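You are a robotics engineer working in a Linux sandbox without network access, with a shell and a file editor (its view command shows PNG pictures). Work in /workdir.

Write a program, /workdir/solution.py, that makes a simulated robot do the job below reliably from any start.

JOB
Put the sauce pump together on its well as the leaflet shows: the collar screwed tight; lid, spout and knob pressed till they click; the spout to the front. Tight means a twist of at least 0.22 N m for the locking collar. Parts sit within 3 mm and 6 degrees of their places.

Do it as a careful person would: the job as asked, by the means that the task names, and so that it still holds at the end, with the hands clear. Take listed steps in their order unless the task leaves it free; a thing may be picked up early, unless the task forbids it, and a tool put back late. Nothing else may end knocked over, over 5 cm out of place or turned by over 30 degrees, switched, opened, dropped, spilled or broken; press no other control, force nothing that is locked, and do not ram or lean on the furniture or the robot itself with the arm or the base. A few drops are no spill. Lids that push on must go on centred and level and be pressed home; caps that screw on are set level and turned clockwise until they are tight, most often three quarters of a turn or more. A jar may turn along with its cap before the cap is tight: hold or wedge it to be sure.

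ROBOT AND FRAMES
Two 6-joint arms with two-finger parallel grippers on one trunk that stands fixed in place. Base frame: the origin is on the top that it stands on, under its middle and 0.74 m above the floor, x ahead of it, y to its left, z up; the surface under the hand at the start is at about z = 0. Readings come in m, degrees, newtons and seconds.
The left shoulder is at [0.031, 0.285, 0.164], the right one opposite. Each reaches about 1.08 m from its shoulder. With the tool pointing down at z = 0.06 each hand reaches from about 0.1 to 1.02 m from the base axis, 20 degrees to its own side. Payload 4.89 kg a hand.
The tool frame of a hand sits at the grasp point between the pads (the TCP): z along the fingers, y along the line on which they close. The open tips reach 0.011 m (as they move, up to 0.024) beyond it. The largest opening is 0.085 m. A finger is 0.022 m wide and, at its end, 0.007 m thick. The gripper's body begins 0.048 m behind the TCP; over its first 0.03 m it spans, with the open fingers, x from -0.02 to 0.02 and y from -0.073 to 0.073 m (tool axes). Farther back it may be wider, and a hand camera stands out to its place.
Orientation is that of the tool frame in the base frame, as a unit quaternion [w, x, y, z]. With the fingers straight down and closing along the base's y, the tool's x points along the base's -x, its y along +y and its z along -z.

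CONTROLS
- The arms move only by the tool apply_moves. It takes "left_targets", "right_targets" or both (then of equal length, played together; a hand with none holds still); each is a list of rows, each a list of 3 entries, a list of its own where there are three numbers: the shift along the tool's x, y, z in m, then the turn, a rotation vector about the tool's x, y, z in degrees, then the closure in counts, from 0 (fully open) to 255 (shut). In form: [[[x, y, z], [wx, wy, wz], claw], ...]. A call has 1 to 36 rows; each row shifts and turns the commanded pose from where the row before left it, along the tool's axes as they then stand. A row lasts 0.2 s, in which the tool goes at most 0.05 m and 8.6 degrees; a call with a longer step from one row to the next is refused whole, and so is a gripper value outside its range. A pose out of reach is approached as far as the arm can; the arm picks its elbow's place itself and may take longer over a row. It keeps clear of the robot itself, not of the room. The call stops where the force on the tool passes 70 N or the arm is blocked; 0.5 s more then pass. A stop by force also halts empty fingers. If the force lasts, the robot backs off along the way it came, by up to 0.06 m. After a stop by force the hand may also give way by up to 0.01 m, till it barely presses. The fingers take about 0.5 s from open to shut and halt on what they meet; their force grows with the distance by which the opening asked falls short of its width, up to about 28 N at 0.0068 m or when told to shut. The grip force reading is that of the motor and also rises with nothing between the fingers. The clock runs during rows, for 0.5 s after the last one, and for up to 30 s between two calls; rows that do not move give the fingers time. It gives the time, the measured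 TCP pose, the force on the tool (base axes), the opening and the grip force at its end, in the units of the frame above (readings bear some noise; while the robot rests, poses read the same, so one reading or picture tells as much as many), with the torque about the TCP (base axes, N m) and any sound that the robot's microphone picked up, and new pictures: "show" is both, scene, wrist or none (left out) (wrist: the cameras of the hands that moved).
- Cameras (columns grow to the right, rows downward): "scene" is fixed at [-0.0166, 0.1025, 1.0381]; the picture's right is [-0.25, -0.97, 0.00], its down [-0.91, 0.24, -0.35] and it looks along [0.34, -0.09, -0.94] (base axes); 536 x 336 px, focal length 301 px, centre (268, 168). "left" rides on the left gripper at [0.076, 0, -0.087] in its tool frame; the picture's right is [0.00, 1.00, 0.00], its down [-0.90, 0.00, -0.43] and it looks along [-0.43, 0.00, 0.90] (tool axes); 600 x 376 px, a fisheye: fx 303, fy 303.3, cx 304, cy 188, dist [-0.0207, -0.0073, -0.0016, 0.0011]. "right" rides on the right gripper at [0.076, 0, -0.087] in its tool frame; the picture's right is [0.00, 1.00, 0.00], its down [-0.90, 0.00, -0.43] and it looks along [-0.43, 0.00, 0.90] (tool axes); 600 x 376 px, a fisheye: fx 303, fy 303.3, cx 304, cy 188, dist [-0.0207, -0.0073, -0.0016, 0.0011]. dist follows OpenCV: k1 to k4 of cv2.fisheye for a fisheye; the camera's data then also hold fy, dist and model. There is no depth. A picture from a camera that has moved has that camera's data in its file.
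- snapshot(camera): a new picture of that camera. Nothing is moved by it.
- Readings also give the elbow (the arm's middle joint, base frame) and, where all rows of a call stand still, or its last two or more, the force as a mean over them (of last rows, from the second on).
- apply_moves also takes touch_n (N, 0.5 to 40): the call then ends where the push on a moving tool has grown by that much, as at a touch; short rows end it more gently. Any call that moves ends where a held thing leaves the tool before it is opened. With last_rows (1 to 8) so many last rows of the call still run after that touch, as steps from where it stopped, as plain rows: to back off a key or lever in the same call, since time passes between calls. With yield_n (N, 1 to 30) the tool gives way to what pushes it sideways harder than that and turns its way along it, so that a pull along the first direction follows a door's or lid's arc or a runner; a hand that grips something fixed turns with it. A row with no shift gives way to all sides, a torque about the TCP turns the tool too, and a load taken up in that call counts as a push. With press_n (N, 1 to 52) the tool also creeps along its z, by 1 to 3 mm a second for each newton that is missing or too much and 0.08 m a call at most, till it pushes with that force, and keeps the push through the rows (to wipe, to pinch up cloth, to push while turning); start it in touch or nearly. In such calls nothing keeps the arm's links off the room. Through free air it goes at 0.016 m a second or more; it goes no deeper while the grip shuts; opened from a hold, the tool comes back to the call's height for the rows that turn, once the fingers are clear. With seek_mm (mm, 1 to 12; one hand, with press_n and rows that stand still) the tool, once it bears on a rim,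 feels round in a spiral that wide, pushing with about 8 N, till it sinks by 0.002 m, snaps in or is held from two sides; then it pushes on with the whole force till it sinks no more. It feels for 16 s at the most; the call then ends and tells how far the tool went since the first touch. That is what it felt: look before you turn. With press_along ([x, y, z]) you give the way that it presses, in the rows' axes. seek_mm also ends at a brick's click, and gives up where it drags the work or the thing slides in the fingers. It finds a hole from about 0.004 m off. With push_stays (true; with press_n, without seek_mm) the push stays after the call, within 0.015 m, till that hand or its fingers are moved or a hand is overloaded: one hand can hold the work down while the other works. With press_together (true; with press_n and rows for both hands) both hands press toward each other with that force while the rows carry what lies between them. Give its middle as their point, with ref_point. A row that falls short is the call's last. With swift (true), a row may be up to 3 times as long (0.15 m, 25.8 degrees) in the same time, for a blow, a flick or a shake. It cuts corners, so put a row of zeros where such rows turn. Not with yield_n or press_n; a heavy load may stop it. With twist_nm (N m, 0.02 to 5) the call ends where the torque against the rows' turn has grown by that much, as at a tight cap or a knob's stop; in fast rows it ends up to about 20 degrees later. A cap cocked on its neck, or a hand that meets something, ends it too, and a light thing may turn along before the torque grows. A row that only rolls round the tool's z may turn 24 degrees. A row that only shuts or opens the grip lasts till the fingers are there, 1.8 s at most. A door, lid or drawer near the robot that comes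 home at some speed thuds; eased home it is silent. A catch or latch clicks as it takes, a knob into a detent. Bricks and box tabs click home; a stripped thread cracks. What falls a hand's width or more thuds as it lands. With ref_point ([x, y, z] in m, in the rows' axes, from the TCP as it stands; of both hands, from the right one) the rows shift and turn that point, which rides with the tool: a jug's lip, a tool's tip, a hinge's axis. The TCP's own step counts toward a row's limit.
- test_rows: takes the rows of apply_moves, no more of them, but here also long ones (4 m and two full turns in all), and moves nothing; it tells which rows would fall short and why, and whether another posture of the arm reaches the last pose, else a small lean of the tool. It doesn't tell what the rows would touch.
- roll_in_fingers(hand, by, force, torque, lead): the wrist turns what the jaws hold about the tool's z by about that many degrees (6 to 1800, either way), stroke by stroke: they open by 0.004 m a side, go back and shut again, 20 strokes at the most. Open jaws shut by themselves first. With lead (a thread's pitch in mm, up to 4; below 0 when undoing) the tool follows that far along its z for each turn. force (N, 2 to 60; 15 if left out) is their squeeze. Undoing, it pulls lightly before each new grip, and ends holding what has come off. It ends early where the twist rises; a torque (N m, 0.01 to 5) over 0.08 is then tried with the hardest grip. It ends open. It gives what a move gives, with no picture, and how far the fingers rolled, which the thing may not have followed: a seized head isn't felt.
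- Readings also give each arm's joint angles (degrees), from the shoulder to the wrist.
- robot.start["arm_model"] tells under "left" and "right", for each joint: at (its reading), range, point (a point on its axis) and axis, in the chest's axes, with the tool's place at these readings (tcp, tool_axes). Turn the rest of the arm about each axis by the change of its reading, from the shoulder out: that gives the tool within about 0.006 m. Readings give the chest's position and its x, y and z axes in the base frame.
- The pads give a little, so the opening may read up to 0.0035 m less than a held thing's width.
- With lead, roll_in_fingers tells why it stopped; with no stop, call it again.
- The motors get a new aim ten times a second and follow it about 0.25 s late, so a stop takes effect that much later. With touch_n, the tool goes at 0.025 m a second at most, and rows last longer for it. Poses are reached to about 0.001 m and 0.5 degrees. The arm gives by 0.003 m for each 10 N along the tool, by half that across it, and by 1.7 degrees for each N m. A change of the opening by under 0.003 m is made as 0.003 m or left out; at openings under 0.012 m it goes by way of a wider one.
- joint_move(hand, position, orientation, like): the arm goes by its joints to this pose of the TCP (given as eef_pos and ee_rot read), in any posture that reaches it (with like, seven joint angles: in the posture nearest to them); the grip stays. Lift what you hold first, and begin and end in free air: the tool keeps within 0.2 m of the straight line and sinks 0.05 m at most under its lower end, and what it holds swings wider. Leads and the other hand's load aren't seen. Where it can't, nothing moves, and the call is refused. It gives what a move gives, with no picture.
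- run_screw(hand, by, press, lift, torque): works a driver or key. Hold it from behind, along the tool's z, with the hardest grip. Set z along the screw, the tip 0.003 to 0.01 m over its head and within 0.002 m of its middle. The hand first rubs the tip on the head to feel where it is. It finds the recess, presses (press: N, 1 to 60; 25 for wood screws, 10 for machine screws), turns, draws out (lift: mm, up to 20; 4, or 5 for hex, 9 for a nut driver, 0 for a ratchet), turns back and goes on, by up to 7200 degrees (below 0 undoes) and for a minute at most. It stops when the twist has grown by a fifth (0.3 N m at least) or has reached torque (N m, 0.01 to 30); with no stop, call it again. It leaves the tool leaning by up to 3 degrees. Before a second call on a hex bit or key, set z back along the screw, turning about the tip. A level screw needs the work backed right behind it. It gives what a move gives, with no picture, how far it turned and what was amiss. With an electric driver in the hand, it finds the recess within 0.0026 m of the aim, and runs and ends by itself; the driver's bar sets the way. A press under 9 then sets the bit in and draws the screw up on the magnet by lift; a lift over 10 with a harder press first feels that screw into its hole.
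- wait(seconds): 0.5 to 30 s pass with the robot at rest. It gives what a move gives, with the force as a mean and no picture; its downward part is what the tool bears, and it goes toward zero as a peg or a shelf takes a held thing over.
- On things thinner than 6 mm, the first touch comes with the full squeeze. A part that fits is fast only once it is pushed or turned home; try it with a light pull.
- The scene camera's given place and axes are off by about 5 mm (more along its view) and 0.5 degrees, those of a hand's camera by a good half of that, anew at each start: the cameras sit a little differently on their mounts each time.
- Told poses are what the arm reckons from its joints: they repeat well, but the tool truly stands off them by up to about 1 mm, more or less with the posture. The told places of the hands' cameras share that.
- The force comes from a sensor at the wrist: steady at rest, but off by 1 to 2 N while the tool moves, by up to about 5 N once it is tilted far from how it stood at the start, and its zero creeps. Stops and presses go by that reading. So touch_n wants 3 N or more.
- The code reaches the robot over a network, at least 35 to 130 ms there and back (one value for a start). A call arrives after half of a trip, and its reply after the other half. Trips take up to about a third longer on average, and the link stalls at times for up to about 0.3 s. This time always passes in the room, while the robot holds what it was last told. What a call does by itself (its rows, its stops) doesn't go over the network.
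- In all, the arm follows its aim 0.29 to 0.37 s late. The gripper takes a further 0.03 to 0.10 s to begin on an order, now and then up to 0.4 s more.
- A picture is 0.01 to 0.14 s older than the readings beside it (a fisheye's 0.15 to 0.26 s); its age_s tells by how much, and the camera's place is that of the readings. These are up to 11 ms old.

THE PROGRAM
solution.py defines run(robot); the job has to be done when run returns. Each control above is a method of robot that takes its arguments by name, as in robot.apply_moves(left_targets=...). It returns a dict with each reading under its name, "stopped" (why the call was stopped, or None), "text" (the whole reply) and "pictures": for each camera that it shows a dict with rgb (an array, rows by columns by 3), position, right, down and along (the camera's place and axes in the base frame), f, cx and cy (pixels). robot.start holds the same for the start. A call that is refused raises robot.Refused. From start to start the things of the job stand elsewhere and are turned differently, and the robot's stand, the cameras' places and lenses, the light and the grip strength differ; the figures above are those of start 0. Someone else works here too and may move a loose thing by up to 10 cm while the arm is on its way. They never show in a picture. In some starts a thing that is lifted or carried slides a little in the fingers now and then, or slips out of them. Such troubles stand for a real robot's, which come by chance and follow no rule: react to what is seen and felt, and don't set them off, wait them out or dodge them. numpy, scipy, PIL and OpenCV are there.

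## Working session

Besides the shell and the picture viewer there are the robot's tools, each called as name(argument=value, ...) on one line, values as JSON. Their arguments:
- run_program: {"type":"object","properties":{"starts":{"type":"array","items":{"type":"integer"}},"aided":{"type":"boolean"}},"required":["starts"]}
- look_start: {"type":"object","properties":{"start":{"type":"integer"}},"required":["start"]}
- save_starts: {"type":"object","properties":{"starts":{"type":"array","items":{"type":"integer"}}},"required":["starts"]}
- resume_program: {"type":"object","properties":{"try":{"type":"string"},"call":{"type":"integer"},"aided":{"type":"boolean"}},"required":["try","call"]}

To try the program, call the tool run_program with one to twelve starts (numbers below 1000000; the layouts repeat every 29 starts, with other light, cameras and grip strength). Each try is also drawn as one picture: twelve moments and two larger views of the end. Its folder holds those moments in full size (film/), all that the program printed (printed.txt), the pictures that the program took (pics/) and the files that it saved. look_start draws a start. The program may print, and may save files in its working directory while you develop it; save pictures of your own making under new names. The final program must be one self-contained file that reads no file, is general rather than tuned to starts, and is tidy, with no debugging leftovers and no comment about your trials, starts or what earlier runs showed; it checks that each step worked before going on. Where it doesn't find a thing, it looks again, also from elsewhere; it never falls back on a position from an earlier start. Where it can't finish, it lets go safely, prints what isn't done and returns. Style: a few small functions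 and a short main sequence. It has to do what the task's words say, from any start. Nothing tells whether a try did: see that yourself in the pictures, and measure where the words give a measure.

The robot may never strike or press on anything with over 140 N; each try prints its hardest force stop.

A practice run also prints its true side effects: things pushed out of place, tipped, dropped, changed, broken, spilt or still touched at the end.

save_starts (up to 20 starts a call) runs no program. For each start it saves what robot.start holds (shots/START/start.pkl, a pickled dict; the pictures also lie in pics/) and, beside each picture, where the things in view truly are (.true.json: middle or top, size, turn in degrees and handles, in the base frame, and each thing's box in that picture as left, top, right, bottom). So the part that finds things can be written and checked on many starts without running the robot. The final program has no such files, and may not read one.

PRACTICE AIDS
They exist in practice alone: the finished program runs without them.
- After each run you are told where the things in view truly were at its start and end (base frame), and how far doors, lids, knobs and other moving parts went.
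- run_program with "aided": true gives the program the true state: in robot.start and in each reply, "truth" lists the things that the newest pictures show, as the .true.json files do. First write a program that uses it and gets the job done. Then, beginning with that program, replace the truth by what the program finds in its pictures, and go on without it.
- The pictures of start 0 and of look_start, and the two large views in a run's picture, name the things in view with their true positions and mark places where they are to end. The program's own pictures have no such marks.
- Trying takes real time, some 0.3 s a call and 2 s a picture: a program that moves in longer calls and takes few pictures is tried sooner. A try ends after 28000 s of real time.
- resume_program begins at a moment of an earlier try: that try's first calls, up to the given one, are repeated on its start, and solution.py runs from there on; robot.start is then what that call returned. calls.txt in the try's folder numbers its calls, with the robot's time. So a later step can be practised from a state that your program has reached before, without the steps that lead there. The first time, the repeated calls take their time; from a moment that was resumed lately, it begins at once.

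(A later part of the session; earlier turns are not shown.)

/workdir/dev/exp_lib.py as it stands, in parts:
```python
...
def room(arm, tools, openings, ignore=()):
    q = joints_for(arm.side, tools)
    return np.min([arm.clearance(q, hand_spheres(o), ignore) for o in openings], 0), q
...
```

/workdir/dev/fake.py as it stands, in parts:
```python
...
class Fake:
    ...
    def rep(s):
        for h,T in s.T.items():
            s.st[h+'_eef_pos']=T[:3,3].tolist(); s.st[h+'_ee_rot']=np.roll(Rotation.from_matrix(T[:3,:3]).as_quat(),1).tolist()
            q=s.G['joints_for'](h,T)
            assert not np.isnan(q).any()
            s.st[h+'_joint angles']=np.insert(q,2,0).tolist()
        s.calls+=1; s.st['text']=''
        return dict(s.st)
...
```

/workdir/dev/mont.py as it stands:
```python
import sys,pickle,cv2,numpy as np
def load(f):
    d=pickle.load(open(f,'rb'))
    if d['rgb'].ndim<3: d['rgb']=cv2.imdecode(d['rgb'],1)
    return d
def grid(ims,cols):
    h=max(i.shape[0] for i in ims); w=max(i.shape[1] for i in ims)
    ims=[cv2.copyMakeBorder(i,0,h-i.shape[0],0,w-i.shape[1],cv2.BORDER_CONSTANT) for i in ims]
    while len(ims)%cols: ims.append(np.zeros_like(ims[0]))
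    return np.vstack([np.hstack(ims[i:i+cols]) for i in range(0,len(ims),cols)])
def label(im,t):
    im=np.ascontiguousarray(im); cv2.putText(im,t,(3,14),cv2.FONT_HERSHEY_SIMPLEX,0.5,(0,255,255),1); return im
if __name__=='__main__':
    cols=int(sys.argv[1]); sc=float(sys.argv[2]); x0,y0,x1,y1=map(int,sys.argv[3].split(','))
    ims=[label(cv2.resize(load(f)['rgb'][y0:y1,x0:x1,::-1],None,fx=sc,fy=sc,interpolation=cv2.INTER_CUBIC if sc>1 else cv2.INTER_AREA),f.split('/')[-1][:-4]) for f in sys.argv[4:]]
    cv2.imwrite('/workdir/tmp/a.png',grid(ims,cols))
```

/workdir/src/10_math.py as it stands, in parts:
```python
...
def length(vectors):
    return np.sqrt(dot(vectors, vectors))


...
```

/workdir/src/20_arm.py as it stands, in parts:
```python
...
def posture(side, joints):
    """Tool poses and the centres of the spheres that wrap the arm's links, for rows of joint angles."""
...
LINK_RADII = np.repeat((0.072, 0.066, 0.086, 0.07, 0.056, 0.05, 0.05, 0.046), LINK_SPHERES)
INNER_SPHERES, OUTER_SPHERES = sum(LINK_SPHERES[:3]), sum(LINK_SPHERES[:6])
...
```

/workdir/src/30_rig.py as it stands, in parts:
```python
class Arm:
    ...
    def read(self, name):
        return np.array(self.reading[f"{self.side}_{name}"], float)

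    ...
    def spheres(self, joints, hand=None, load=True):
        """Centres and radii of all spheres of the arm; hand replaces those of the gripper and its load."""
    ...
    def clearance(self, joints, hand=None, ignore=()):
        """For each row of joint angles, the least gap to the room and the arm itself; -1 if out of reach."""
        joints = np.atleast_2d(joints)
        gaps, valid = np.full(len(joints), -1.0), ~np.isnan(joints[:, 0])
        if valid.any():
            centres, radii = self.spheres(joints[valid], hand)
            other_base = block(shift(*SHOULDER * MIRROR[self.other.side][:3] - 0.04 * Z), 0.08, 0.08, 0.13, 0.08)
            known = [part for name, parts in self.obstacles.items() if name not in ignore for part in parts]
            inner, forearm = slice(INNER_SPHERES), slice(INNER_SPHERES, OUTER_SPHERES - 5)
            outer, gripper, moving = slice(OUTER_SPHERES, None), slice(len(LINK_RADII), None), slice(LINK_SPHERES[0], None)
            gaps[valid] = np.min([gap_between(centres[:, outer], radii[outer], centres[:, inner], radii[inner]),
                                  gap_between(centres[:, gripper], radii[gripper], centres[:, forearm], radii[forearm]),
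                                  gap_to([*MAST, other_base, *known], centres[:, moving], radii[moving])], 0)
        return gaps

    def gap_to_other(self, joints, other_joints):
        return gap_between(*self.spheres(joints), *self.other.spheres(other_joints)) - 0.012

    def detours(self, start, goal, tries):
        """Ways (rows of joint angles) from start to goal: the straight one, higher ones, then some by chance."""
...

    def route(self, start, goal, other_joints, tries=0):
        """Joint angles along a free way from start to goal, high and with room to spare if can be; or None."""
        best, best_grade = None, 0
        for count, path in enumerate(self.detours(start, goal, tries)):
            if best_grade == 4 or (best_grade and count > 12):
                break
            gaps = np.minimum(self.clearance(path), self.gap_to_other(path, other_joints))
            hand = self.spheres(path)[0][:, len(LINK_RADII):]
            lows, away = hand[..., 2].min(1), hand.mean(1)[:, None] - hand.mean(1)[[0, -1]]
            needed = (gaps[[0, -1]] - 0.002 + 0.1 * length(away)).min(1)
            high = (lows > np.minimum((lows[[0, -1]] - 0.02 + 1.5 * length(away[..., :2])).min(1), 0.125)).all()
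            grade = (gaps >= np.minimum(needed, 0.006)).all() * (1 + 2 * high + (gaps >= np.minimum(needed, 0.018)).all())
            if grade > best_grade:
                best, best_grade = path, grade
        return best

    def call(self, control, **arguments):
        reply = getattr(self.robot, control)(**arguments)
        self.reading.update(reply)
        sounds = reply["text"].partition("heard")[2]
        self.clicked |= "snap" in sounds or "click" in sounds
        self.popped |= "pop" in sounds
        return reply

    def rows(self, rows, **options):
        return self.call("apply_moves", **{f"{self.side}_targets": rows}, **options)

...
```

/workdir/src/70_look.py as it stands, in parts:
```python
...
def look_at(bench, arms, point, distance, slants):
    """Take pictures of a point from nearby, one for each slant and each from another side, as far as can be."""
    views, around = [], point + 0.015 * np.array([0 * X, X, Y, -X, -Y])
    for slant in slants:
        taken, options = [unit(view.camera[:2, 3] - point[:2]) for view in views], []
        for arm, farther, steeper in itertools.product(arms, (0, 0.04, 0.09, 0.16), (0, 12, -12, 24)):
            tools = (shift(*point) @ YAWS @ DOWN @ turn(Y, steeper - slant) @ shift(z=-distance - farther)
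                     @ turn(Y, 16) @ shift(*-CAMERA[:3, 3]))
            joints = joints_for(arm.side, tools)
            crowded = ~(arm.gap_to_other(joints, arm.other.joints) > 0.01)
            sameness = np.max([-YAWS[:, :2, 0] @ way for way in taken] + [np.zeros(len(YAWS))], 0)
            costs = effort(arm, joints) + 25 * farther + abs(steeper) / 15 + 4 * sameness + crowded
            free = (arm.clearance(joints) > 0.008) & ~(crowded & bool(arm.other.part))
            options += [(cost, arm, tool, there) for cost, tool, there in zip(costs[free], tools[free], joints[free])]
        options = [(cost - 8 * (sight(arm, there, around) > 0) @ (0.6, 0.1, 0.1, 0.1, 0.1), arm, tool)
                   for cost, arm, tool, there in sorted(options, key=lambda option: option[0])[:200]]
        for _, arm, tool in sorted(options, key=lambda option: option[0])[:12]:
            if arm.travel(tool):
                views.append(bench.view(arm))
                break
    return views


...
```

```bash
cd /workdir; cat src/60_parts.py src/65_find.py; cat dev/rec.py dev/fake.py dev/t44.py dev/res.py tmp/peek.py; ls runs | tail -40
```

```text
# ---------------------------------------------------------------- the things of the job (origin: middle of the foot)

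class Kind:
    """What a thing looks like. leans: how it may rest besides upright; span: the range of its headings (0 if round);
    cover: how much of its outline it fills."""

    def __init__(self, colour, shape, leans=(), span=0, cover=1.0):
        self.mirrors, self.colour = colour == "metal", "grey" if colour == "metal" else colour
        self.shape, self.span, self.cover = shape, span, cover
        self.points = np.vstack([solid.hull() for solid in shape])
        self.middle = (self.points.min(0) + self.points.max(0)) / 2
        self.size = np.ptp(self.points, axis=0).max()
        self.width = 2 * shape[0].half[0]
        self.spheres = np.vstack([solid.spheres() for solid in shape])
        self.rests = [np.eye(4)] + [shift(z=-mapped(lean, self.points)[:, 2].min()) @ lean for lean in leans]

    def centre(self, place):
        return mapped(place, self.middle[None])[0]


KINDS = {
    "leaflet": Kind("grey", [box((0.002, 0.42), 0, 0.299, frame=shift(-0.0958, 0, 0.0046) @ turn(Y, 30)),
                             box((0.193, 0.42), 0, 0.004)], span=90),
    "well": Kind("metal", [box(0.13, 0.008, 0.098, 0.1105), box(0.13, 0, 0.008), box((0.023, 0.174), 0, 0.002)], span=90),
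    "board": Kind("blue", [box((0.245, 0.07), 0, 0.008)], span=180),
    "other board": Kind("blue", [box((0.245, 0.07), 0, 0.008)], span=180),
    "lid": Kind("metal", [tube(0.044, 0.011, 0.033, 0.034), box(0.13, 0.0085, 0.011), box(0.108, 0, 0.0085)], span=90),
    "knob": Kind("red", [tube(0.038, 0.012, 0.0218), tube(0.024, 0, 0.012), ball(0.037, 0.018, 0.0256)],
                 [turn(Y, 96), turn(Y, 62), turn(Y, 180)]),
    "ring": Kind("yellow", [tube(0.0255, 0, 0.015, 0.014)], [turn(Y, 90)]),
    "collar": Kind("dark", [tube(0.0515, 0, 0.025, 0.0145)]),
    "barrel": Kind("metal", [tube(0.0415, 0.085, 0.095, 0.027), tube(0.0315, 0, 0.085)], [turn(Y, 86.6)]),
    "spout": Kind("metal", [tube(0.028, 0, 0.034), tube(0.009, 0.034, 0.043), pipe(0.0085, (0.012, 0.024), (0.084, 0.0265)),
                            pipe(0.0085, (0.084, 0.0265), (0.096, 0.0075))], [turn(Y, 6) @ turn(X, a) for a in (90, -90)], 360),
    "plunger": Kind("metal", [tube(0.0135, 0.011, 0.105), tube(0.0245, 0, 0.011)], [turn(Y, 93.3)]),
    "spring": Kind("grey", [tube(0.022, 0, 0.05, 0.018)], [turn(Y, 90)], cover=0.7),
    "ball": Kind("metal", [ball(0.016, 0, 0.016)]),
}
BOARDS = ("board", "other board")
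WELL_INSIDE, WELL_RIM, STEP_UP = 0.055, 0.098, 0.008
WELL_WALLS = [box((0.01, 0.13), 0, WELL_RIM, frame=turn(Z, yaw) @ shift(0.06)) for yaw in range(0, 360, 90)]
BOARD_PEGS = [tube(size, 0, 0.022, frame=shift(x * way)) for size, x in ((0.04, 0.09), (0.018, 0.03)) for way in (1, -1)]

# For each part in the leaflet's order: how low on it the fingers may grip, the height of its foot over the table
# when the hand has brought it down, and the height at which it ends.
Step = collections.namedtuple("Step", "floors brought seat clicks")
STEPS = {
    "lid": Step((0.013,), 0.0934, 0.092, True),
    "barrel": Step((0.083,), 0.0425, 0.0405, False),
    "ball": Step((0.002,), 0.1375, 0.042, False),
    "spring": Step((0.032,), 0.1075, 0.048, False),
    "plunger": Step((0.085,), 0.0985, 0.0985, False),
    "collar": Step((0.0125,), 0.124, 0.115, False),
    "ring": Step((0.002, 0.007), 0.14, 0.14, False),
    "spout": Step((-0.004, 0.012), 0.1935, 0.188, True),
    "knob": Step((0.008, 0.013), 0.2235, 0.222, True),
}


# ---------------------------------------------------------------- finding things

def grid(low, high, cell):
    """Points (rows, columns, 3) that cover a rectangle of the plane z = 0."""
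    return np.dstack(np.meshgrid(*(np.arange(a, b, cell) for a, b in zip(low[:2], high[:2])), [0.0]))


def template(kind, rest):
    """Points on the top of a resting thing, the first well in from its edges, and as many round it."""
    corners, cell, margin = mapped(rest, kind.points), max(0.001, kind.size / 80), max(0.008, kind.size / 9)
    points = grid(corners.min(0) - margin, corners.max(0) + margin, cell)
    rays = unit(points.reshape(-1, 3) - 20 * Z)
    depth, normals, in_bore = cast(kind.shape, rest, 20 * Z, rays)
    top = (np.isfinite(depth) & ~in_bore & (normals[:, 2] > 0.45)).reshape(points.shape[:2])
    apart, nearest = distance_transform_edt(~top, cell, return_indices=True)
    points[..., 2] = 20 + (depth * rays[:, 2]).reshape(top.shape)[tuple(nearest)]
    rng, heights = np.random.default_rng(0), points[top][:, 2]
    anchor = points[top][(distance_transform_edt(top, cell)[top] - np.abs(heights - np.percentile(heights, 25))).argmax()]
    return np.vstack([anchor, rng.choice(points[top], 59)]), rng.choice(points[(apart > 0.35 * margin) & (apart < margin)], 60)


def evidence(scenes, colour, points):
    """How surely (0 to 1) the scenes (views with their usable pixels) show that colour at the points."""
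    seen, total = np.zeros(len(points)), 0.25
    for view, usable in scenes:
        amounts, weights = view.show(colour, points, usable)
        seen, total = seen + amounts * weights, total + weights
    return seen / total


def template_match(scenes, colour, points, places, cell):
    """For each of the places, how much more of the colour is seen on a template than round it."""
    cells = np.round(mapped(places, np.vstack(points)) / cell).astype(int)
    _, first, back = np.unique(cells @ (1, 2 ** 14, 2 ** 28), return_index=True, return_inverse=True)
    return evidence(scenes, colour, cells.reshape(-1, 3)[first] * cell)[back].reshape(len(places), 2, -1).mean(-1) @ (1, -0.7)


def silhouette_match(scenes, kind, place):
    """How well (up to 1) the thing's colour fills its outline in the views, and ends there. Upright metal mirrors the table."""
    rng, margin, sums = np.random.default_rng(0), max(0.008, kind.size / 12), np.array([[0.05, 0.25], [0.1, 0.25]])
    cloud = np.vstack([mapped(place @ solid.frame, rng.uniform(-1, 1, (500, 3)) * (solid.half + grow))
                       for solid in kind.shape for grow in (0, margin)])
    for view, usable in scenes:
        amounts, weights = view.show(kind.colour, cloud, usable)
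        if weights.any():
            eye = view.camera[:3, 3]
            rays = unit(cloud - eye)
            depth, normals, in_bore = cast(kind.shape, place, eye, rays, 0.0005)
            mirrors_table = kind.mirrors & (rays[:, 2] - 2 * dot(rays, normals) * normals[:, 2] < 0.15)
            inside = np.isfinite(depth) & ~in_bore & ~mirrors_table
            around = np.isinf(cast(kind.shape, place, eye, rays, -0.25 * margin)[0])
            for total, region in zip(sums, (inside, around)):
                total += np.array([amounts @ (weights * region), weights @ region]) / max(region.sum(), 30)
    return np.clip(sums[:, 0] / sums[:, 1] @ (1, -1) / kind.cover, 0, 1)


def paint(image, view, points, value):
    """Fill the part of the image that the points span, and clear its rim."""
    local = mapped(inverse(view.camera), points)
    ahead = unit(local)[:, 2] > 0.08
    if ahead.sum() > 2:
        corners = points[ahead][cv2.convexHull(np.float32(local[ahead, :2] / local[ahead, 2:]), returnPoints=False)[:, 0]]
        rim = [view.project(np.linspace(corners, np.roll(corners, -1, 0), 6, axis=1).reshape(-1, 3)).astype(np.int32)]
        cv2.polylines(cv2.fillPoly(image, rim, value), rim, True, 0, 5)
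    return image


def usable_pixels(view, table, others, in_well):
    """Where a view shows the table's top (or the inside of the well), or something there besides the other things."""
    if in_well:
        mouth = box(2 * WELL_INSIDE - 0.004, WELL_RIM, WELL_RIM).hull()
        usable = paint(0 * view.free, view, mapped(others["well"], mouth), 1) & view.free
    else:
        eye, rays = view.camera[:3, 3], view.rays @ view.camera[:3, :3].T
        ground = eye[:2] - eye[2] * rays[..., :2] / np.minimum(rays[..., 2:], -1e-3)
        usable = cv2.resize(((ground > table[0]) & (ground < table[1])).all(-1).astype(np.uint8), view.free.shape[::-1]) & view.free
    for name, place in others.items():
        if not in_well or (name != "well" and inside_well(KINDS[name].centre(place), others)):
            for solid in KINDS[name].shape:
                paint(usable, view, mapped(place, solid.hull(0.002)), 0)
    return usable


def inside_well(points, places):
    if "well" not in places:
        return np.zeros(np.shape(points)[:-1], bool)
    return distance_to(block(places["well"], WELL_INSIDE, WELL_INSIDE, WELL_RIM - 0.01), points) < 0


def height_under(points, places):
    """The height of the table, board or well's floor under each of the points."""
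    raised = inside_well(points * (1, 1, 0), places)
    for name in set(BOARDS) & set(places):
        raised |= distance_to(KINDS[name].shape[0].obstacle(places[name]), points * (1, 1, 0)) < 0.001
    return STEP_UP * raised


def proposals(kind, scenes, ground, cell):
    """The poses of a thing over some points of the ground that its colour suggests."""
    found = []
    for rest in kind.rests:
        inside, around = template(kind, rest)
        merit = evidence(scenes, kind.colour, ground + inside[0, 2] * Z)
        seeds = ground[np.sort(np.argsort(-merit)[:min(1000, (merit > 0.15).sum())])]
        span = kind.span or (1 if tilt_of(rest) % 180 < 1 else 360)
        turns = [turn(Z, yaw) @ shift(*-inside[0, :2]) for yaw in np.arange(-span / 2, span / 2, np.clip(0.9 / kind.size, 7.5, 30))]
        if len(seeds):
            trials = (np.array([shift(*seed) for seed in seeds])[:, None] @ turns).reshape(-1, 4, 4)
            match = np.concatenate([template_match(scenes, kind.colour, (inside, around), trials[first:first + 6000], cell / 2)
                                    for first in range(0, len(trials), 6000)])
            for _ in range(3):
                best = trials[match.argmax()]
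                found.append((match.max(), best @ rest))
                match[length(mapped(trials, inside[:8]) - mapped(best, inside[:8])).mean(-1) < max(0.008, kind.size / 6)] = 0
    least = max([0.1] + [0.4 * match for match, _ in found])
    return [place for match, place in found if match > least]


def nearest_views(scenes, kind, place, count=4):
    """The views that show most of a thing."""
    shown = [view.show(kind.colour, mapped(place, kind.points), usable)[1].mean() for view, usable in scenes]
    return [scenes[index][0] for index in np.argsort(shown)[::-1][:count] if shown[index] > 0.2 * max(shown)]


def search(name, views, table, places, area, may_lean=False):
    """The pose of a thing within area that the views bear out best, and how well (0 to 1), given the other things."""
    kind, best = KINDS[name], (None, 0.0)
    cell = max(0.003, kind.size / 22)
    ground = grid(*area, cell).reshape(-1, 3)
    if name not in ("well", "leaflet", *BOARDS):
        ground[:, 2] = height_under(ground, places)
    others = {other: place for other, place in places.items() if other != name and (name in BOARDS or other not in BOARDS)}
    screens = [(WELL_WALLS, others["well"])] if "well" in others else []
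    for in_well in (False, True) if kind.size < 2 * WELL_INSIDE else (False,):
        zone = ground[inside_well(ground, others) == in_well]
        if not len(zone):
            continue
        scenes = [(view, usable_pixels(view, table, others, in_well)) for view in views]
        for guess in proposals(kind, scenes, zone, cell):
            off, upright = max(0.004, kind.size / 30), 1 if tilt_of(guess) < 1 or name == "spout" else 0.93
            spreads = [((off, off, 0.001, 0.003, 0.003, 0.07), 1), ((off, off, 0.004, 0.2, 0.2, 0.1), 0.92)]
            for spread, odds in spreads[:1 + may_lean]:
                place, sharpness = fit(kind.shape, guess, nearest_views(scenes, kind, guess), spread,
                                       pose(position=kind.centre(guess)), screens)
                score = upright * odds * np.sqrt(sharpness * silhouette_match(scenes, kind, place))
                best = max(best, (place, score), key=lambda result: result[1])
    return best


import pickle, time
np.set_printoptions(precision=4, suppress=True, linewidth=160)
REC = {"n": 0, "tag": "survey", "truth": None, "t0": time.time(), "calls": 0}
_log = open("log.txt", "w")
def note(*a):
    print(f"{time.time() - REC['t0']:5.0f}", *a, file=_log, flush=True)
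def brief(T):
    return "None" if T is None else f"{(T[:3, 3] * 1000).round(1)} t{tilt_of(T):.1f} y{yaw_of(T):.0f}"
def true_of(name):
    for o in REC["truth"] or []:
        if o["name"].split()[-1].replace("head", "spout") == name:
            return f"TRUE {(np.array(o['centre']) * 1000).round()} t{o['tilt']} y{o['yaw']} foot {o['foot_top_z'][0]}"
    return ""
_call = Arm.call
def call(self, control, **k):
    r = _call(self, control, **k)
    if r.get("truth"): REC["truth"] = r["truth"]
    REC["calls"] += 1
    if control != "snapshot":
        extra = [l for l in r['text'].split('\n') if not l.split(":")[0].strip().startswith(("left", "right", "time", "chest", "head pan")) and l.strip()]
        note(f"  #{REC['calls']}", self.side[0], {a[:5]: (len(b) if a.endswith("targets") else np.round(b, 2).tolist()) for a, b in k.items()}, 'c', self.claw, 'tcp', (self.tool[:3, 3] * 1000).round(1), 'F', self.read('force').round(1),
             'Tz', self.read('torque').round(2)[2], 'o', round(self.opening * 1000, 1), 'q6', self.joints[5], '|', ' / '.join(extra)[:250])
    return r
Arm.call = call
_view = Bench.view
def view(self, arm, picture=None):
    REC["truth"] = None if picture is None else arm.reading.get("truth")
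    v = _view(self, arm, picture)
    REC["n"] += 1
    d = dict(v.picture)
    d.update(hand=arm.side, truth=REC["truth"], tag=REC["tag"], mount=arm.mount, offset=arm.offset, places=dict(self.places), table=self.table, fitted=list(self.fitted), calls=REC["calls"],
             holds={a.side: (a.part, a.held) for a in self.arms}, state={k: x for k, x in arm.reading.items() if k.startswith(SIDES) and k not in SIDES or k == "time"})
    d["rgb"] = cv2.imencode(".png", d["rgb"])[1]
    v.name = f"v{REC['n']:03d}_{REC['tag']}"; v.truth = REC["truth"]
    pickle.dump(d, open(v.name + ".pkl", "wb")); note("  view", v.name, arm.side)
    return v
Bench.view = view
def wrap(fname, after=None, tag=None):
    inner = globals()[fname]
    def outer(*a, **k):
        old = REC["tag"]
        if tag: REC["tag"] = tag(*a); note(">", fname, REC["tag"])
        try:
            r = inner(*a, **k)
        except Trouble as t:
            if not getattr(t, "told", 0): t.told = 1; note("TROUBLE", fname, t); print(f"T#{REC['calls']}", t)
            raise
        finally:
            REC["tag"] = old
        if after: after(r, *a, **k)
        return r
    globals()[fname] = outer
def save_state(bench, label):
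    pickle.dump(dict(places=bench.places, obstacles=bench.obstacles, table=bench.table, fitted=bench.fitted, calls=REC["calls"], arms=[(a.mount, a.offset, a.claw, a.part, a.held, a.joints) for a in bench.arms]), open(f"state_{label}.pkl", "wb"))
    import resource; note("STATE", label, "call", REC["calls"], "MB", resource.getrusage(0).ru_maxrss // 1024)
def centre_text(name, T): return "None" if T is None else f"{(KINDS[name].centre(T) * 1000).round(1)} t{tilt_of(T):.1f} y{yaw_of(T):.0f}"
wrap("find_all", lambda r, b, v: note("found", len(v), {k: round(float(x), 2) for k, x in r.items()}))
wrap("search", lambda r, name, views, *a, **k: REC["tag"] != "survey" and note("search", name, len(views), round(float(r[1]), 2), centre_text(name, r[0]), true_of(name)))
wrap("best_fit", lambda r, shape, g, views, *a, **k: REC["tag"] != "survey" and note("best_fit", len(views), brief(g[0]), "->", brief(r[0]), round(r[1], 2), [true_of(n) for n in KINDS if KINDS[n].shape is shape]))
wrap("survey", lambda r, b, robot: (save_state(b, "survey"), note([(a.mount[:3, 3], a.offset[:3, 3]) for a in b.arms], brief(b.places["well"]))))
wrap("plan_grip", lambda r, b, name, *a: note("plan", name, r and (r[0].side, "hand tilt", round(180 - tilt_of(r[1])), "held", brief(inverse(r[1]) @ b.places[name]), r[2])))
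wrap("still_there", lambda r, b, name, *a: note("still_there", r, true_of(name)))
wrap("locate", tag=lambda b, name: "see_" + name)
wrap("measure_held", tag=lambda b, arm, *a: "held_" + arm.part)
wrap("inspect", tag=lambda b, name: "on_" + name)
wrap("lower", lambda r, arm, tool: note("lower", r, round((arm.tool[2, 3] - tool[2, 3]) * 1000, 1)))
wrap("fit_part", lambda r, b, name: save_state(b, name), tag=lambda b, name: name)
wrap("move_aside", tag=lambda b, name: "aside_" + name)
wrap("screw_collar", lambda r, b: save_state(b, "screwed"), tag=lambda b: "screw")
wrap("press_with_tips", lambda r, b: print("tips"), tag=lambda b: "tips")
wrap("true_up", tag=lambda b: "true")
wrap("aim_spout", tag=lambda b: "aim")
wrap("free_hands")
_clr = Arm.clearance
def clearance(self, *a, **k):
    if time.time() - REC["t0"] > REC.get("limit", 2700): note("WATCHDOG"); raise RuntimeError("watchdog")
    return _clr(self, *a, **k)
Arm.clearance = clearance
import pickle,sys,os,runpy,numpy as np
from scipy.spatial.transform import Rotation
class Fake:
    class Refused(Exception): pass
    def __init__(s,start,G):
        s.G=G; s.start=pickle.load(open(f'/workdir/shots/{start}/start.pkl','rb')); s.st=dict(s.start); s.calls=0
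        s.T={h:G['pose'](Rotation.from_quat(np.roll(s.st[h+'_ee_rot'],-1)).as_matrix(),s.st[h+'_eef_pos']) for h in('left','right')}
    def rep(s):
        for h,T in s.T.items():
            s.st[h+'_eef_pos']=T[:3,3].tolist(); s.st[h+'_ee_rot']=np.roll(Rotation.from_matrix(T[:3,:3]).as_quat(),1).tolist()
            q=s.G['joints_for'](h,T)
            assert not np.isnan(q).any()
            s.st[h+'_joint angles']=np.insert(q,2,0).tolist()
        s.calls+=1; s.st['text']=''
        return dict(s.st)
    def apply_moves(s,left_targets=(),right_targets=(),**k):
        for h,rows in(('left',left_targets),('right',right_targets)):
            assert len(rows)<=36
            for d,w,c in rows:
                assert np.linalg.norm(d)<=.05 and (np.linalg.norm(w)<=8.6 or abs(w[0])+abs(w[1])==0)
                s.T[h]=s.T[h]@s.G['shift'](*d)@s.G['turn'](np.array(w),1); s.st['time']+=.2
                s.st[h+'_opening']=.085*(1-c/255)
        s.st['time']+=.5
        return s.rep()
    def wait(s,seconds): return s.rep()
    def snapshot(s,camera):
        r=s.rep(); r['truth']=[]; p=dict(s.start['pictures'][camera]); C=s.T[camera]@s.G['CAMERA']
        p.update(position=C[:3,3],right=C[:3,0],down=C[:3,1],along=C[:3,2]); r['pictures']={camera:p}; return r
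if __name__=='__main__':
    for st in sys.argv[1:]:
        d=f'/workdir/tmp/fake_start{st}'; os.makedirs(d,exist_ok=True); os.chdir(d)
        G={}; exec(compile(open('/workdir/solution.py').read(),'/workdir/solution.py','exec'),G)
        r=Fake(int(st),G); G['run'](r); print('start',st,'time',round(r.st['time']),'calls',r.calls)
exec(open('/workdir/dev/off.py').read())
from fake import Fake
def bench_from(run,label):
    st=pickle.load(open(f'/workdir/runs/{run}/state_{label}.pkl','rb')); s=int(run.split('start')[1])%29
    r=Fake(s,globals()); b=Bench(r)
    b.places.update(st['places']); b.obstacles.update(st['obstacles']); b.table=st['table']; b.fitted[:]=st['fitted']
    for a,x in zip(b.arms,st['arms']): r.q[a.side]=np.array(x[5])
    b.arms[0].reading.update(r.reading()); return b,r
if __name__=='__main__':
    b,r=bench_from(sys.argv[1],sys.argv[2])
    for a in b.arms:
        print(a.side,a.joints)
        J=np.array([[s,0,60,60,90,0] for s in range(-130,61,5)],float)
        c,rad=a.spheres(J); known=[p for n,ps in b.obstacles.items() for p in ps]
        print(dict(zip(J[:,0].astype(int).tolist(),(1000*gap_to(known,c[:,4:INNER_SPHERES],rad[4:INNER_SPHERES])).round().astype(int).tolist())))
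    a=b.arms[1]
    import cProfile,pstats
    goal=a.joints.copy(); goal[0]=-100
    cProfile.run('t=time.time(); print(a.route(a.joints,goal,a.other.joints,tries=30) is None, time.time()-t)','/tmp/prof'); pstats.Stats('/tmp/prof').sort_stats('cumtime').print_stats(12)
import sys,os,pickle,subprocess
# res.py RUNDIR LABEL : builds a solution that goes on from a saved state
d,label=sys.argv[1:3]
path=f'/workdir/runs/{d}/state_{label}.pkl'
st=pickle.load(open(path,'rb'))
open('/workdir/tmp/resume_tail.py','w').write(f'''
_RES = pickle.loads({pickle.dumps(st)!r})
REC["calls"] = _RES["calls"]
def survey(bench, robot):
    bench.places.update(_RES["places"]); bench.obstacles.update(_RES["obstacles"]); bench.table = _RES["table"]; bench.fitted[:] = _RES["fitted"]
    for a, s in zip(bench.arms, _RES["arms"]):
        a.mount, a.offset, a.claw, a.part, a.held = s[:5]
    for n in bench.fitted:
        p = bench.places[n]; h = STEPS[n].brought if n == "collar" and {label!r} == "collar" else STEPS[n].seat
        bench.note(n, shift(*(on_well(bench, h)[:3, 3] - p[:3, 3])) @ p)
    REC["tag"] = "resumed"
if _RES['fitted']:
    def empty_well(bench): pass
_fit_part = fit_part
def fit_part(bench, name):
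    if name not in _RES["fitted"]: _fit_part(bench, name)
_screw = screw_collar
def screw_collar(bench):
    if {label!r} != "screwed" and "ring" not in _RES["fitted"]: _screw(bench)
''')
subprocess.run(['python3','/workdir/dev/build.py','/workdir/dev/rec.py','/workdir/tmp/resume_tail.py']+sys.argv[3:])
print('call',st['calls'],st['fitted'])

_fp2 = fit_part
def fit_part(bench, name):
    _fp2(bench, name)
    if name in ("barrel", "ball", "spring"):
        REC["tag"] = "peek_" + name
        look_at(bench, bench.arms, on_well(bench, 0.1)[:3, 3], 0.2, (0,))
022_start23
022_start25
022_start26
022_start27
023_start20
024_start23
025_start16
025_start20
025_start27
026_start0
027_start0
027_start1
027_start4
028_start0
029_start0
030_start0
031_start0
032_start1
032_start10
032_start11
032_start12
032_start13
032_start2
032_start3
032_start5
032_start6
032_start7
032_start8
032_start9
033_start9
034_start13
035_start10
035_start14
035_start15
035_start16
035_start17
035_start18
035_start2
035_start20
035_start4
```

```bash
cd /workdir; cat dev/off.py; ls runs/035_start16/state* runs/035_start14/state* runs/035_start2/state*; 
python3 - <<'E'
s=open('dev/t44.py').read()
s=s.replace("    for a,x in zip(b.arms,st['arms']): r.q[a.side]=np.array(x[5])\n    b.arms[0].reading.update(r.reading()); return b,r","    for a,x in zip(b.arms,st['arms']): r.T[a.side]=posture(a.side,np.array(x[5]))[0][0]\n    b.arms[0].reading.update(r.rep()); return b,r")
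open('dev/t44.py','w').write(s)
E
cd dev; python3 t44.py 035_start16 spout
```

```text
# offline helpers: exec the sources, load recorded views
import sys,glob,pickle,time,json
sys.path.insert(0,'/workdir/dev')
from mont import load,label
from mont import grid as tile
for _f in sorted(glob.glob('/workdir/src/[0-9]*.py')): exec(compile(open(_f).read(),_f,'exec'))
np.set_printoptions(precision=4, suppress=True, linewidth=170)
def load_views(files,use_mount=False):
    reading,ob={}, {}
    L,R=(Arm(None,s,reading,ob) for s in SIDES); L.other,R.other=R,L
    A={'left':L,'right':R}; out=[]
    for f in files:
        d=load(f); reading.update(d['state'])
        if use_mount: A[d['hand']].mount=d['mount']; A[d['hand']].offset=d.get('offset',np.eye(4))
        v=View(A[d['hand']],d); v.name=f.split('/')[-1][:-4]; v.state=d['state']; v.d=d; v.tool=A[d['hand']].tool; out.append(v)
    return out
def draw(view,items,centre=None,half=60,sc=4,screens=()):
    im=view.picture['rgb'][:,:,::-1]
    if centre is None: x0,y0,sc=0,0,sc; crop=im
    else:
        c=view.project(np.array(centre)[None])[0]; x0,y0=int(c[0]-half),int(c[1]-half)
        crop=cv2.getRectSubPix(np.ascontiguousarray(im),(2*half,2*half),(x0+half-.5,y0+half-.5))
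    out=cv2.resize(crop,None,fx=sc,fy=sc,interpolation=cv2.INTER_CUBIC)
    for shape,T in items:
        for p in Edges(shape,T,view,screens).spots:
            q=(p-(x0,y0)+.5)*sc-.5
            if sc>1.5: cv2.circle(out,(int(q[0]*16),int(q[1]*16)),14,(0,255,0),-1,cv2.LINE_AA,4)
            elif 0<=q[1]<out.shape[0]-1 and 0<=q[0]<out.shape[1]-1: out[int(q[1]+.5),int(q[0]+.5)]=(0,255,0)
    return label(out,view.name)
def save(ims,cols,f='a'): cv2.imwrite(f'/workdir/tmp/{f}.png',tile(ims,cols))
def start_truth(s):
    T={}
    for k in (s%29,s%29+29):
        for f in glob.glob(f'/workdir/shots/{k}/pics/*.true.json'):
            for o in json.load(open(f))['things']: T[o['name'].split()[-1]]=o
    return T
def run_truth(d):
    """name -> truth of the first picture that lists it"""
    T=dict(start_truth(int(d.split('start')[1]))); T.pop('board',0); B=[]
    for f in sorted(glob.glob(d+'/v*.pkl'))[::-1]:
        for o in load(f).get('truth') or []:
            n=o['name'].split()[-1]
            if n=='board': n='rack' if o['size'][2]>0.0225 or o['centre'][2]>0.0115 else 'board'
            T[n]=o
    T['spout']=T.pop('head'); return T
SURVEYS=sorted(glob.glob('/workdir/runs/02[12]_*')+glob.glob('/workdir/runs/007*'),key=lambda d:int(d.split('start')[1]))
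SHAPES={n:k.shape for n,k in KINDS.items()}
def true_middle(T,name):
    if name in BOARDS: return None
    return np.array(T[name]['centre']) if name in T else None
runs/035_start14/state_lid.pkl
runs/035_start14/state_survey.pkl
runs/035_start16/state_ball.pkl
runs/035_start16/state_barrel.pkl
runs/035_start16/state_collar.pkl
runs/035_start16/state_lid.pkl
runs/035_start16/state_plunger.pkl
runs/035_start16/state_ring.pkl
runs/035_start16/state_screwed.pkl
runs/035_start16/state_spout.pkl
runs/035_start16/state_spring.pkl
runs/035_start16/state_survey.pkl
runs/035_start2/state_survey.pkl
left [ 47.1  -2.9 111.2 139.1  64.4 -35.7]
{-130: 25, -125: 25, -120: 25, -115: 25, -110: 25, -105: 25, -100: 25, -95: 25, -90: 25, -85: 25, -80: 25, -75: 25, -70: 25, -65: 25, -60: 25, -55: 25, -50: 25, -45: 25, -40: 25, -35: 25, -30: 25, -25: 25, -20: 25, -15: 25, -10: 25, -5: 25, 0: 25, 5: 25, 10: 25, 15: 25, 20: 25, 25: 25, 30: 25, 35: 25, 40: 25, 45: 25, 50: 25, 55: 25, 60: 25}
right [ -27.4  -37.7  118.    51.9   62.5 -139.4]
{-130: 25, -125: 25, -120: 25, -115: 25, -110: 25, -105: 25, -100: 25, -95: 25, -90: 25, -85: 25, -80: 25, -75: 25, -70: 25, -65: 25, -60: 20, -55: 13, -50: 8, -45: 5, -40: 4, -35: 6, -30: 9, -25: 12, -20: 13, -15: 17, -10: 23, -5: 25, 0: 25, 5: 25, 10: 25, 15: 25, 20: 25, 25: 25, 30: 25, 35: 25, 40: 25, 45: 25, 50: 25, 55: 25, 60: 25}
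True 1.8092474937438965
Sat Dec 26 20:34:39 2026    /tmp/prof

         543247 function calls (543245 primitive calls) in 1.809 seconds

   Ordered by: cumulative time
   List reduced from 129 to 12 due to restriction <12>

   ncalls  tottime  percall  cumtime  percall filename:lineno(function)
        1    0.000    0.000    1.809    1.809 {built-in method builtins.exec}
        1    0.000    0.000    1.809    1.809 <string>:1(<module>)
        1    0.008    0.008    1.809    1.809 /workdir/src/30_rig.py:76(route)
       73    0.005    0.000    0.869    0.012 /workdir/src/30_rig.py:42(clearance)
       73    0.016    0.000    0.745    0.010 /workdir/src/30_rig.py:57(gap_to_other)
      219    0.668    0.003    0.710    0.003 /workdir/src/20_arm.py:103(gap_between)
       73    0.046    0.001    0.656    0.009 /workdir/src/20_arm.py:92(gap_to)
     5253    0.185    0.000    0.582    0.000 /workdir/src/20_arm.py:84(distance_to)
    21533    0.326    0.000    0.326    0.000 {method 'reduce' of 'numpy.ufunc' objects}
      292    0.015    0.000    0.321    0.001 /workdir/src/30_rig.py:32(spheres)
    10788    0.005    0.000    0.274    0.000 {method 'max' of 'numpy.ndarray' objects}
```

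```bash
cd /workdir; python3 - <<'E'
s=open('src/30_rig.py').read()
old=s[s.index("    def clearance(self"):s.index("            other_base =")]
new='''    def clearance(self, joints, hand=None, ignore=(), slim=0.0):
        """For each row of joint angles, the least gap to the room and the arm itself; -1 if out of reach.
        The shoulder and upper arm count as thinner by slim."""
        joints = np.atleast_2d(joints)
        gaps, valid = np.full(len(joints), -1.0), ~np.isnan(joints[:, 0])
        if valid.any():
            centres, radii = self.spheres(joints[valid], hand)
            radii[:INNER_SPHERES] -= slim
'''
s=s.replace(old,new)
old=s[s.index("    def route(self"):s.index("    def call(self")]
new='''    def grade(self, path, other_joints):
        """0 if a way is blocked, else up to 4 for keeping high and having room to spare. The inner links need the least room."""
        gaps = np.minimum(self.clearance(path, slim=0.0045), self.gap_to_other(path, other_joints))
        hand = self.spheres(path)[0][:, len(LINK_RADII):]
        lows, away = hand[..., 2].min(1), hand.mean(1)[:, None] - hand.mean(1)[[0, -1]]
        needed = (gaps[[0, -1]] - 0.002 + 0.1 * length(away)).min(1)
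        high = (lows > np.minimum((lows[[0, -1]] - 0.02 + 1.5 * length(away[..., :2])).min(1), 0.125)).all()
        return (gaps >= np.minimum(needed, 0.006)).all() * (1 + 2 * high + (gaps >= np.minimum(needed, 0.018)).all())

    def route(self, start, goal, other_joints, tries=0):
        """Joint angles along the best way from start to goal, or None. Each way is first judged by a few of its rows."""
        best, best_grade = None, 0
        for count, path in enumerate(self.detours(start, goal, tries)):
            if best_grade == 4 or (best_grade and count > 12):
                break
            if self.grade(path[np.r_[:len(path):8, -1]], other_joints) > best_grade:
                best_grade, best = max((best_grade, best), (self.grade(path, other_joints), path), key=lambda way: way[0])
        return best

'''
s=s.replace(old,new)
open('src/30_rig.py','w').write(s)

s=open('src/70_look.py').read()
s=s.replace("key=lambda option: option[0])[:12]:","key=lambda option: option[0])[:6]:")
open('src/70_look.py','w').write(s)
E
cd dev; python3 t44.py 035_start16 spout | head -8; sed -i 's/goal\[0\]=-100/goal[0]=float(sys.argv[3])/' t44.py; python3 t44.py 035_start14 lid -100| head -22; cd ..; grep -v "  view\|  #" runs/035_start14/log.txt | cut -c1-200 | tail -30
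```

```text
left [ 47.1  -2.9 111.2 139.1  64.4 -35.7]
{-130: 25, -125: 25, -120: 25, -115: 25, -110: 25, -105: 25, -100: 25, -95: 25, -90: 25, -85: 25, -80: 25, -75: 25, -70: 25, -65: 25, -60: 25, -55: 25, -50: 25, -45: 25, -40: 25, -35: 25, -30: 25, -25: 25, -20: 25, -15: 25, -10: 25, -5: 25, 0: 25, 5: 25, 10: 25, 15: 25, 20: 25, 25: 25, 30: 25, 35: 25, 40: 25, 45: 25, 50: 25, 55: 25, 60: 25}
right [ -27.4  -37.7  118.    51.9   62.5 -139.4]
{-130: 25, -125: 25, -120: 25, -115: 25, -110: 25, -105: 25, -100: 25, -95: 25, -90: 25, -85: 25, -80: 25, -75: 25, -70: 25, -65: 25, -60: 20, -55: 13, -50: 8, -45: 5, -40: 4, -35: 6, -30: 9, -25: 12, -20: 13, -15: 17, -10: 23, -5: 25, 0: 25, 5: 25, 10: 25, 15: 25, 20: 25, 25: 25, 30: 25, 35: 25, 40: 25, 45: 25, 50: 25, 55: 25, 60: 25}
False 0.34902215003967285
Sat Dec 26 20:35:54 2026    /tmp/prof

         198608 function calls (198606 primitive calls) in 0.349 seconds
left [ -22.8  -39.6  135.5   74.    48.5 -121.1]
{-130: 25, -125: 25, -120: 25, -115: 25, -110: 25, -105: 25, -100: 25, -95: 25, -90: 25, -85: 25, -80: 25, -75: 25, -70: 25, -65: 25, -60: 25, -55: 25, -50: 25, -45: 25, -40: 25, -35: 25, -30: 23, -25: 16, -20: 10, -15: 6, -10: 4, -5: 3, 0: 5, 5: 8, 10: 13, 15: 19, 20: 25, 25: 25, 30: 25, 35: 25, 40: 25, 45: 25, 50: 25, 55: 25, 60: 25}
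right [ 49.  -13.2 137.7 163.   92.    3.1]
{-130: 25, -125: 25, -120: 25, -115: 25, -110: 25, -105: 25, -100: 25, -95: 25, -90: 25, -85: 25, -80: 25, -75: 25, -70: 25, -65: 25, -60: 25, -55: 25, -50: 25, -45: 25, -40: 25, -35: 25, -30: 25, -25: 25, -20: 25, -15: 25, -10: 25, -5: 25, 0: 25, 5: 25, 10: 25, 15: 25, 20: 25, 25: 25, 30: 25, 35: 25, 40: 25, 45: 25, 50: 25, 55: 25, 60: 25}
False 0.15355396270751953
Sat Dec 26 20:35:55 2026    /tmp/prof

         93632 function calls (93630 primitive calls) in 0.154 seconds

   Ordered by: cumulative time
   List reduced from 131 to 12 due to restriction <12>

   ncalls  tottime  percall  cumtime  percall filename:lineno(function)
        1    0.000    0.000    0.154    0.154 {built-in method builtins.exec}
        1    0.000    0.000    0.154    0.154 <string>:1(<module>)
        1    0.000    0.000    0.153    0.153 /workdir/src/30_rig.py:87(route)
        2    0.000    0.000    0.084    0.042 /workdir/src/30_rig.py:78(grade)
        3    0.001    0.000    0.069    0.023 /workdir/src/30_rig.py:62(detours)
       76    0.001    0.000    0.068    0.001 /workdir/src/30_rig.py:64(raised)
       84    0.008    0.000    0.052    0.001 /workdir/src/20_arm.py:32(posture)
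        2    0.000    0.000    0.044    0.022 /workdir/src/30_rig.py:42(clearance)
        6    0.037    0.006    0.038    0.006 /workdir/src/20_arm.py:103(gap_between)
  482 STATE lid call 63 MB 406
  482 > fit_part barrel
  482 > locate see_barrel
  786 search barrel 1 0.5 [ 84.8 204.3  48.4] t0.0 y-1 TRUE [ 84. 206.  48.] t0 y106.0 foot 0.0
  806 plan barrel None
  806 > move_aside aside_barrel
  806 > locate see_barrel
  858 search barrel 2 0.57 [ 84.3 205.8  46.9] t0.1 y-1 TRUE [ 84. 206.  48.] t0 y106.0 foot 0.0
  868 plan barrel None
  868 > locate see_barrel
  888 search barrel 2 0.59 [ 84.5 205.5  47.1] t0.1 y-1 TRUE [ 84. 206.  48.] t0 y106.0 foot 0.0
 1393 plan barrel None
 1393 TROUBLE move_aside neither hand can take the barrel
 1393 > fit_part barrel
 1393 > locate see_barrel
 1429 search barrel 2 0.58 [ 84.3 205.7  46.9] t0.1 y-1 TRUE [ 84. 206.  48.] t0 y106.0 foot 0.0
 1433 plan barrel None
 1433 > move_aside aside_barrel
 1433 > locate see_barrel
 1450 search barrel 2 0.61 [ 84.2 205.7  47.4] t0.1 y-1 TRUE [ 84. 206.  48.] t0 y106.0 foot 0.0
 1473 plan barrel None
 1473 > locate see_barrel
 1507 search barrel 2 0.57 [ 84.2 205.8  47.1] t0.1 y-1 TRUE [ 84. 206.  48.] t0 y106.0 foot 0.0
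 1508 plan barrel ('right', 'hand tilt', 15, 'held', '[ 19.6  -0.  106.1] t165.0 y149', 0.016)
 1513 still_there True TRUE [ 84. 206.  48.] t0 y106.0 foot 0.0
 1601 TROUBLE move_aside there is no way to bring the barrel to its place
 1666 TROUBLE free_hands there is no way to bring the barrel to its place
 1728 TROUBLE free_hands there is no way to bring the barrel to its place
 1788 TROUBLE free_hands there is no way to bring the barrel to its place
 1850 TROUBLE free_hands there is no way to bring the barrel to its place
```

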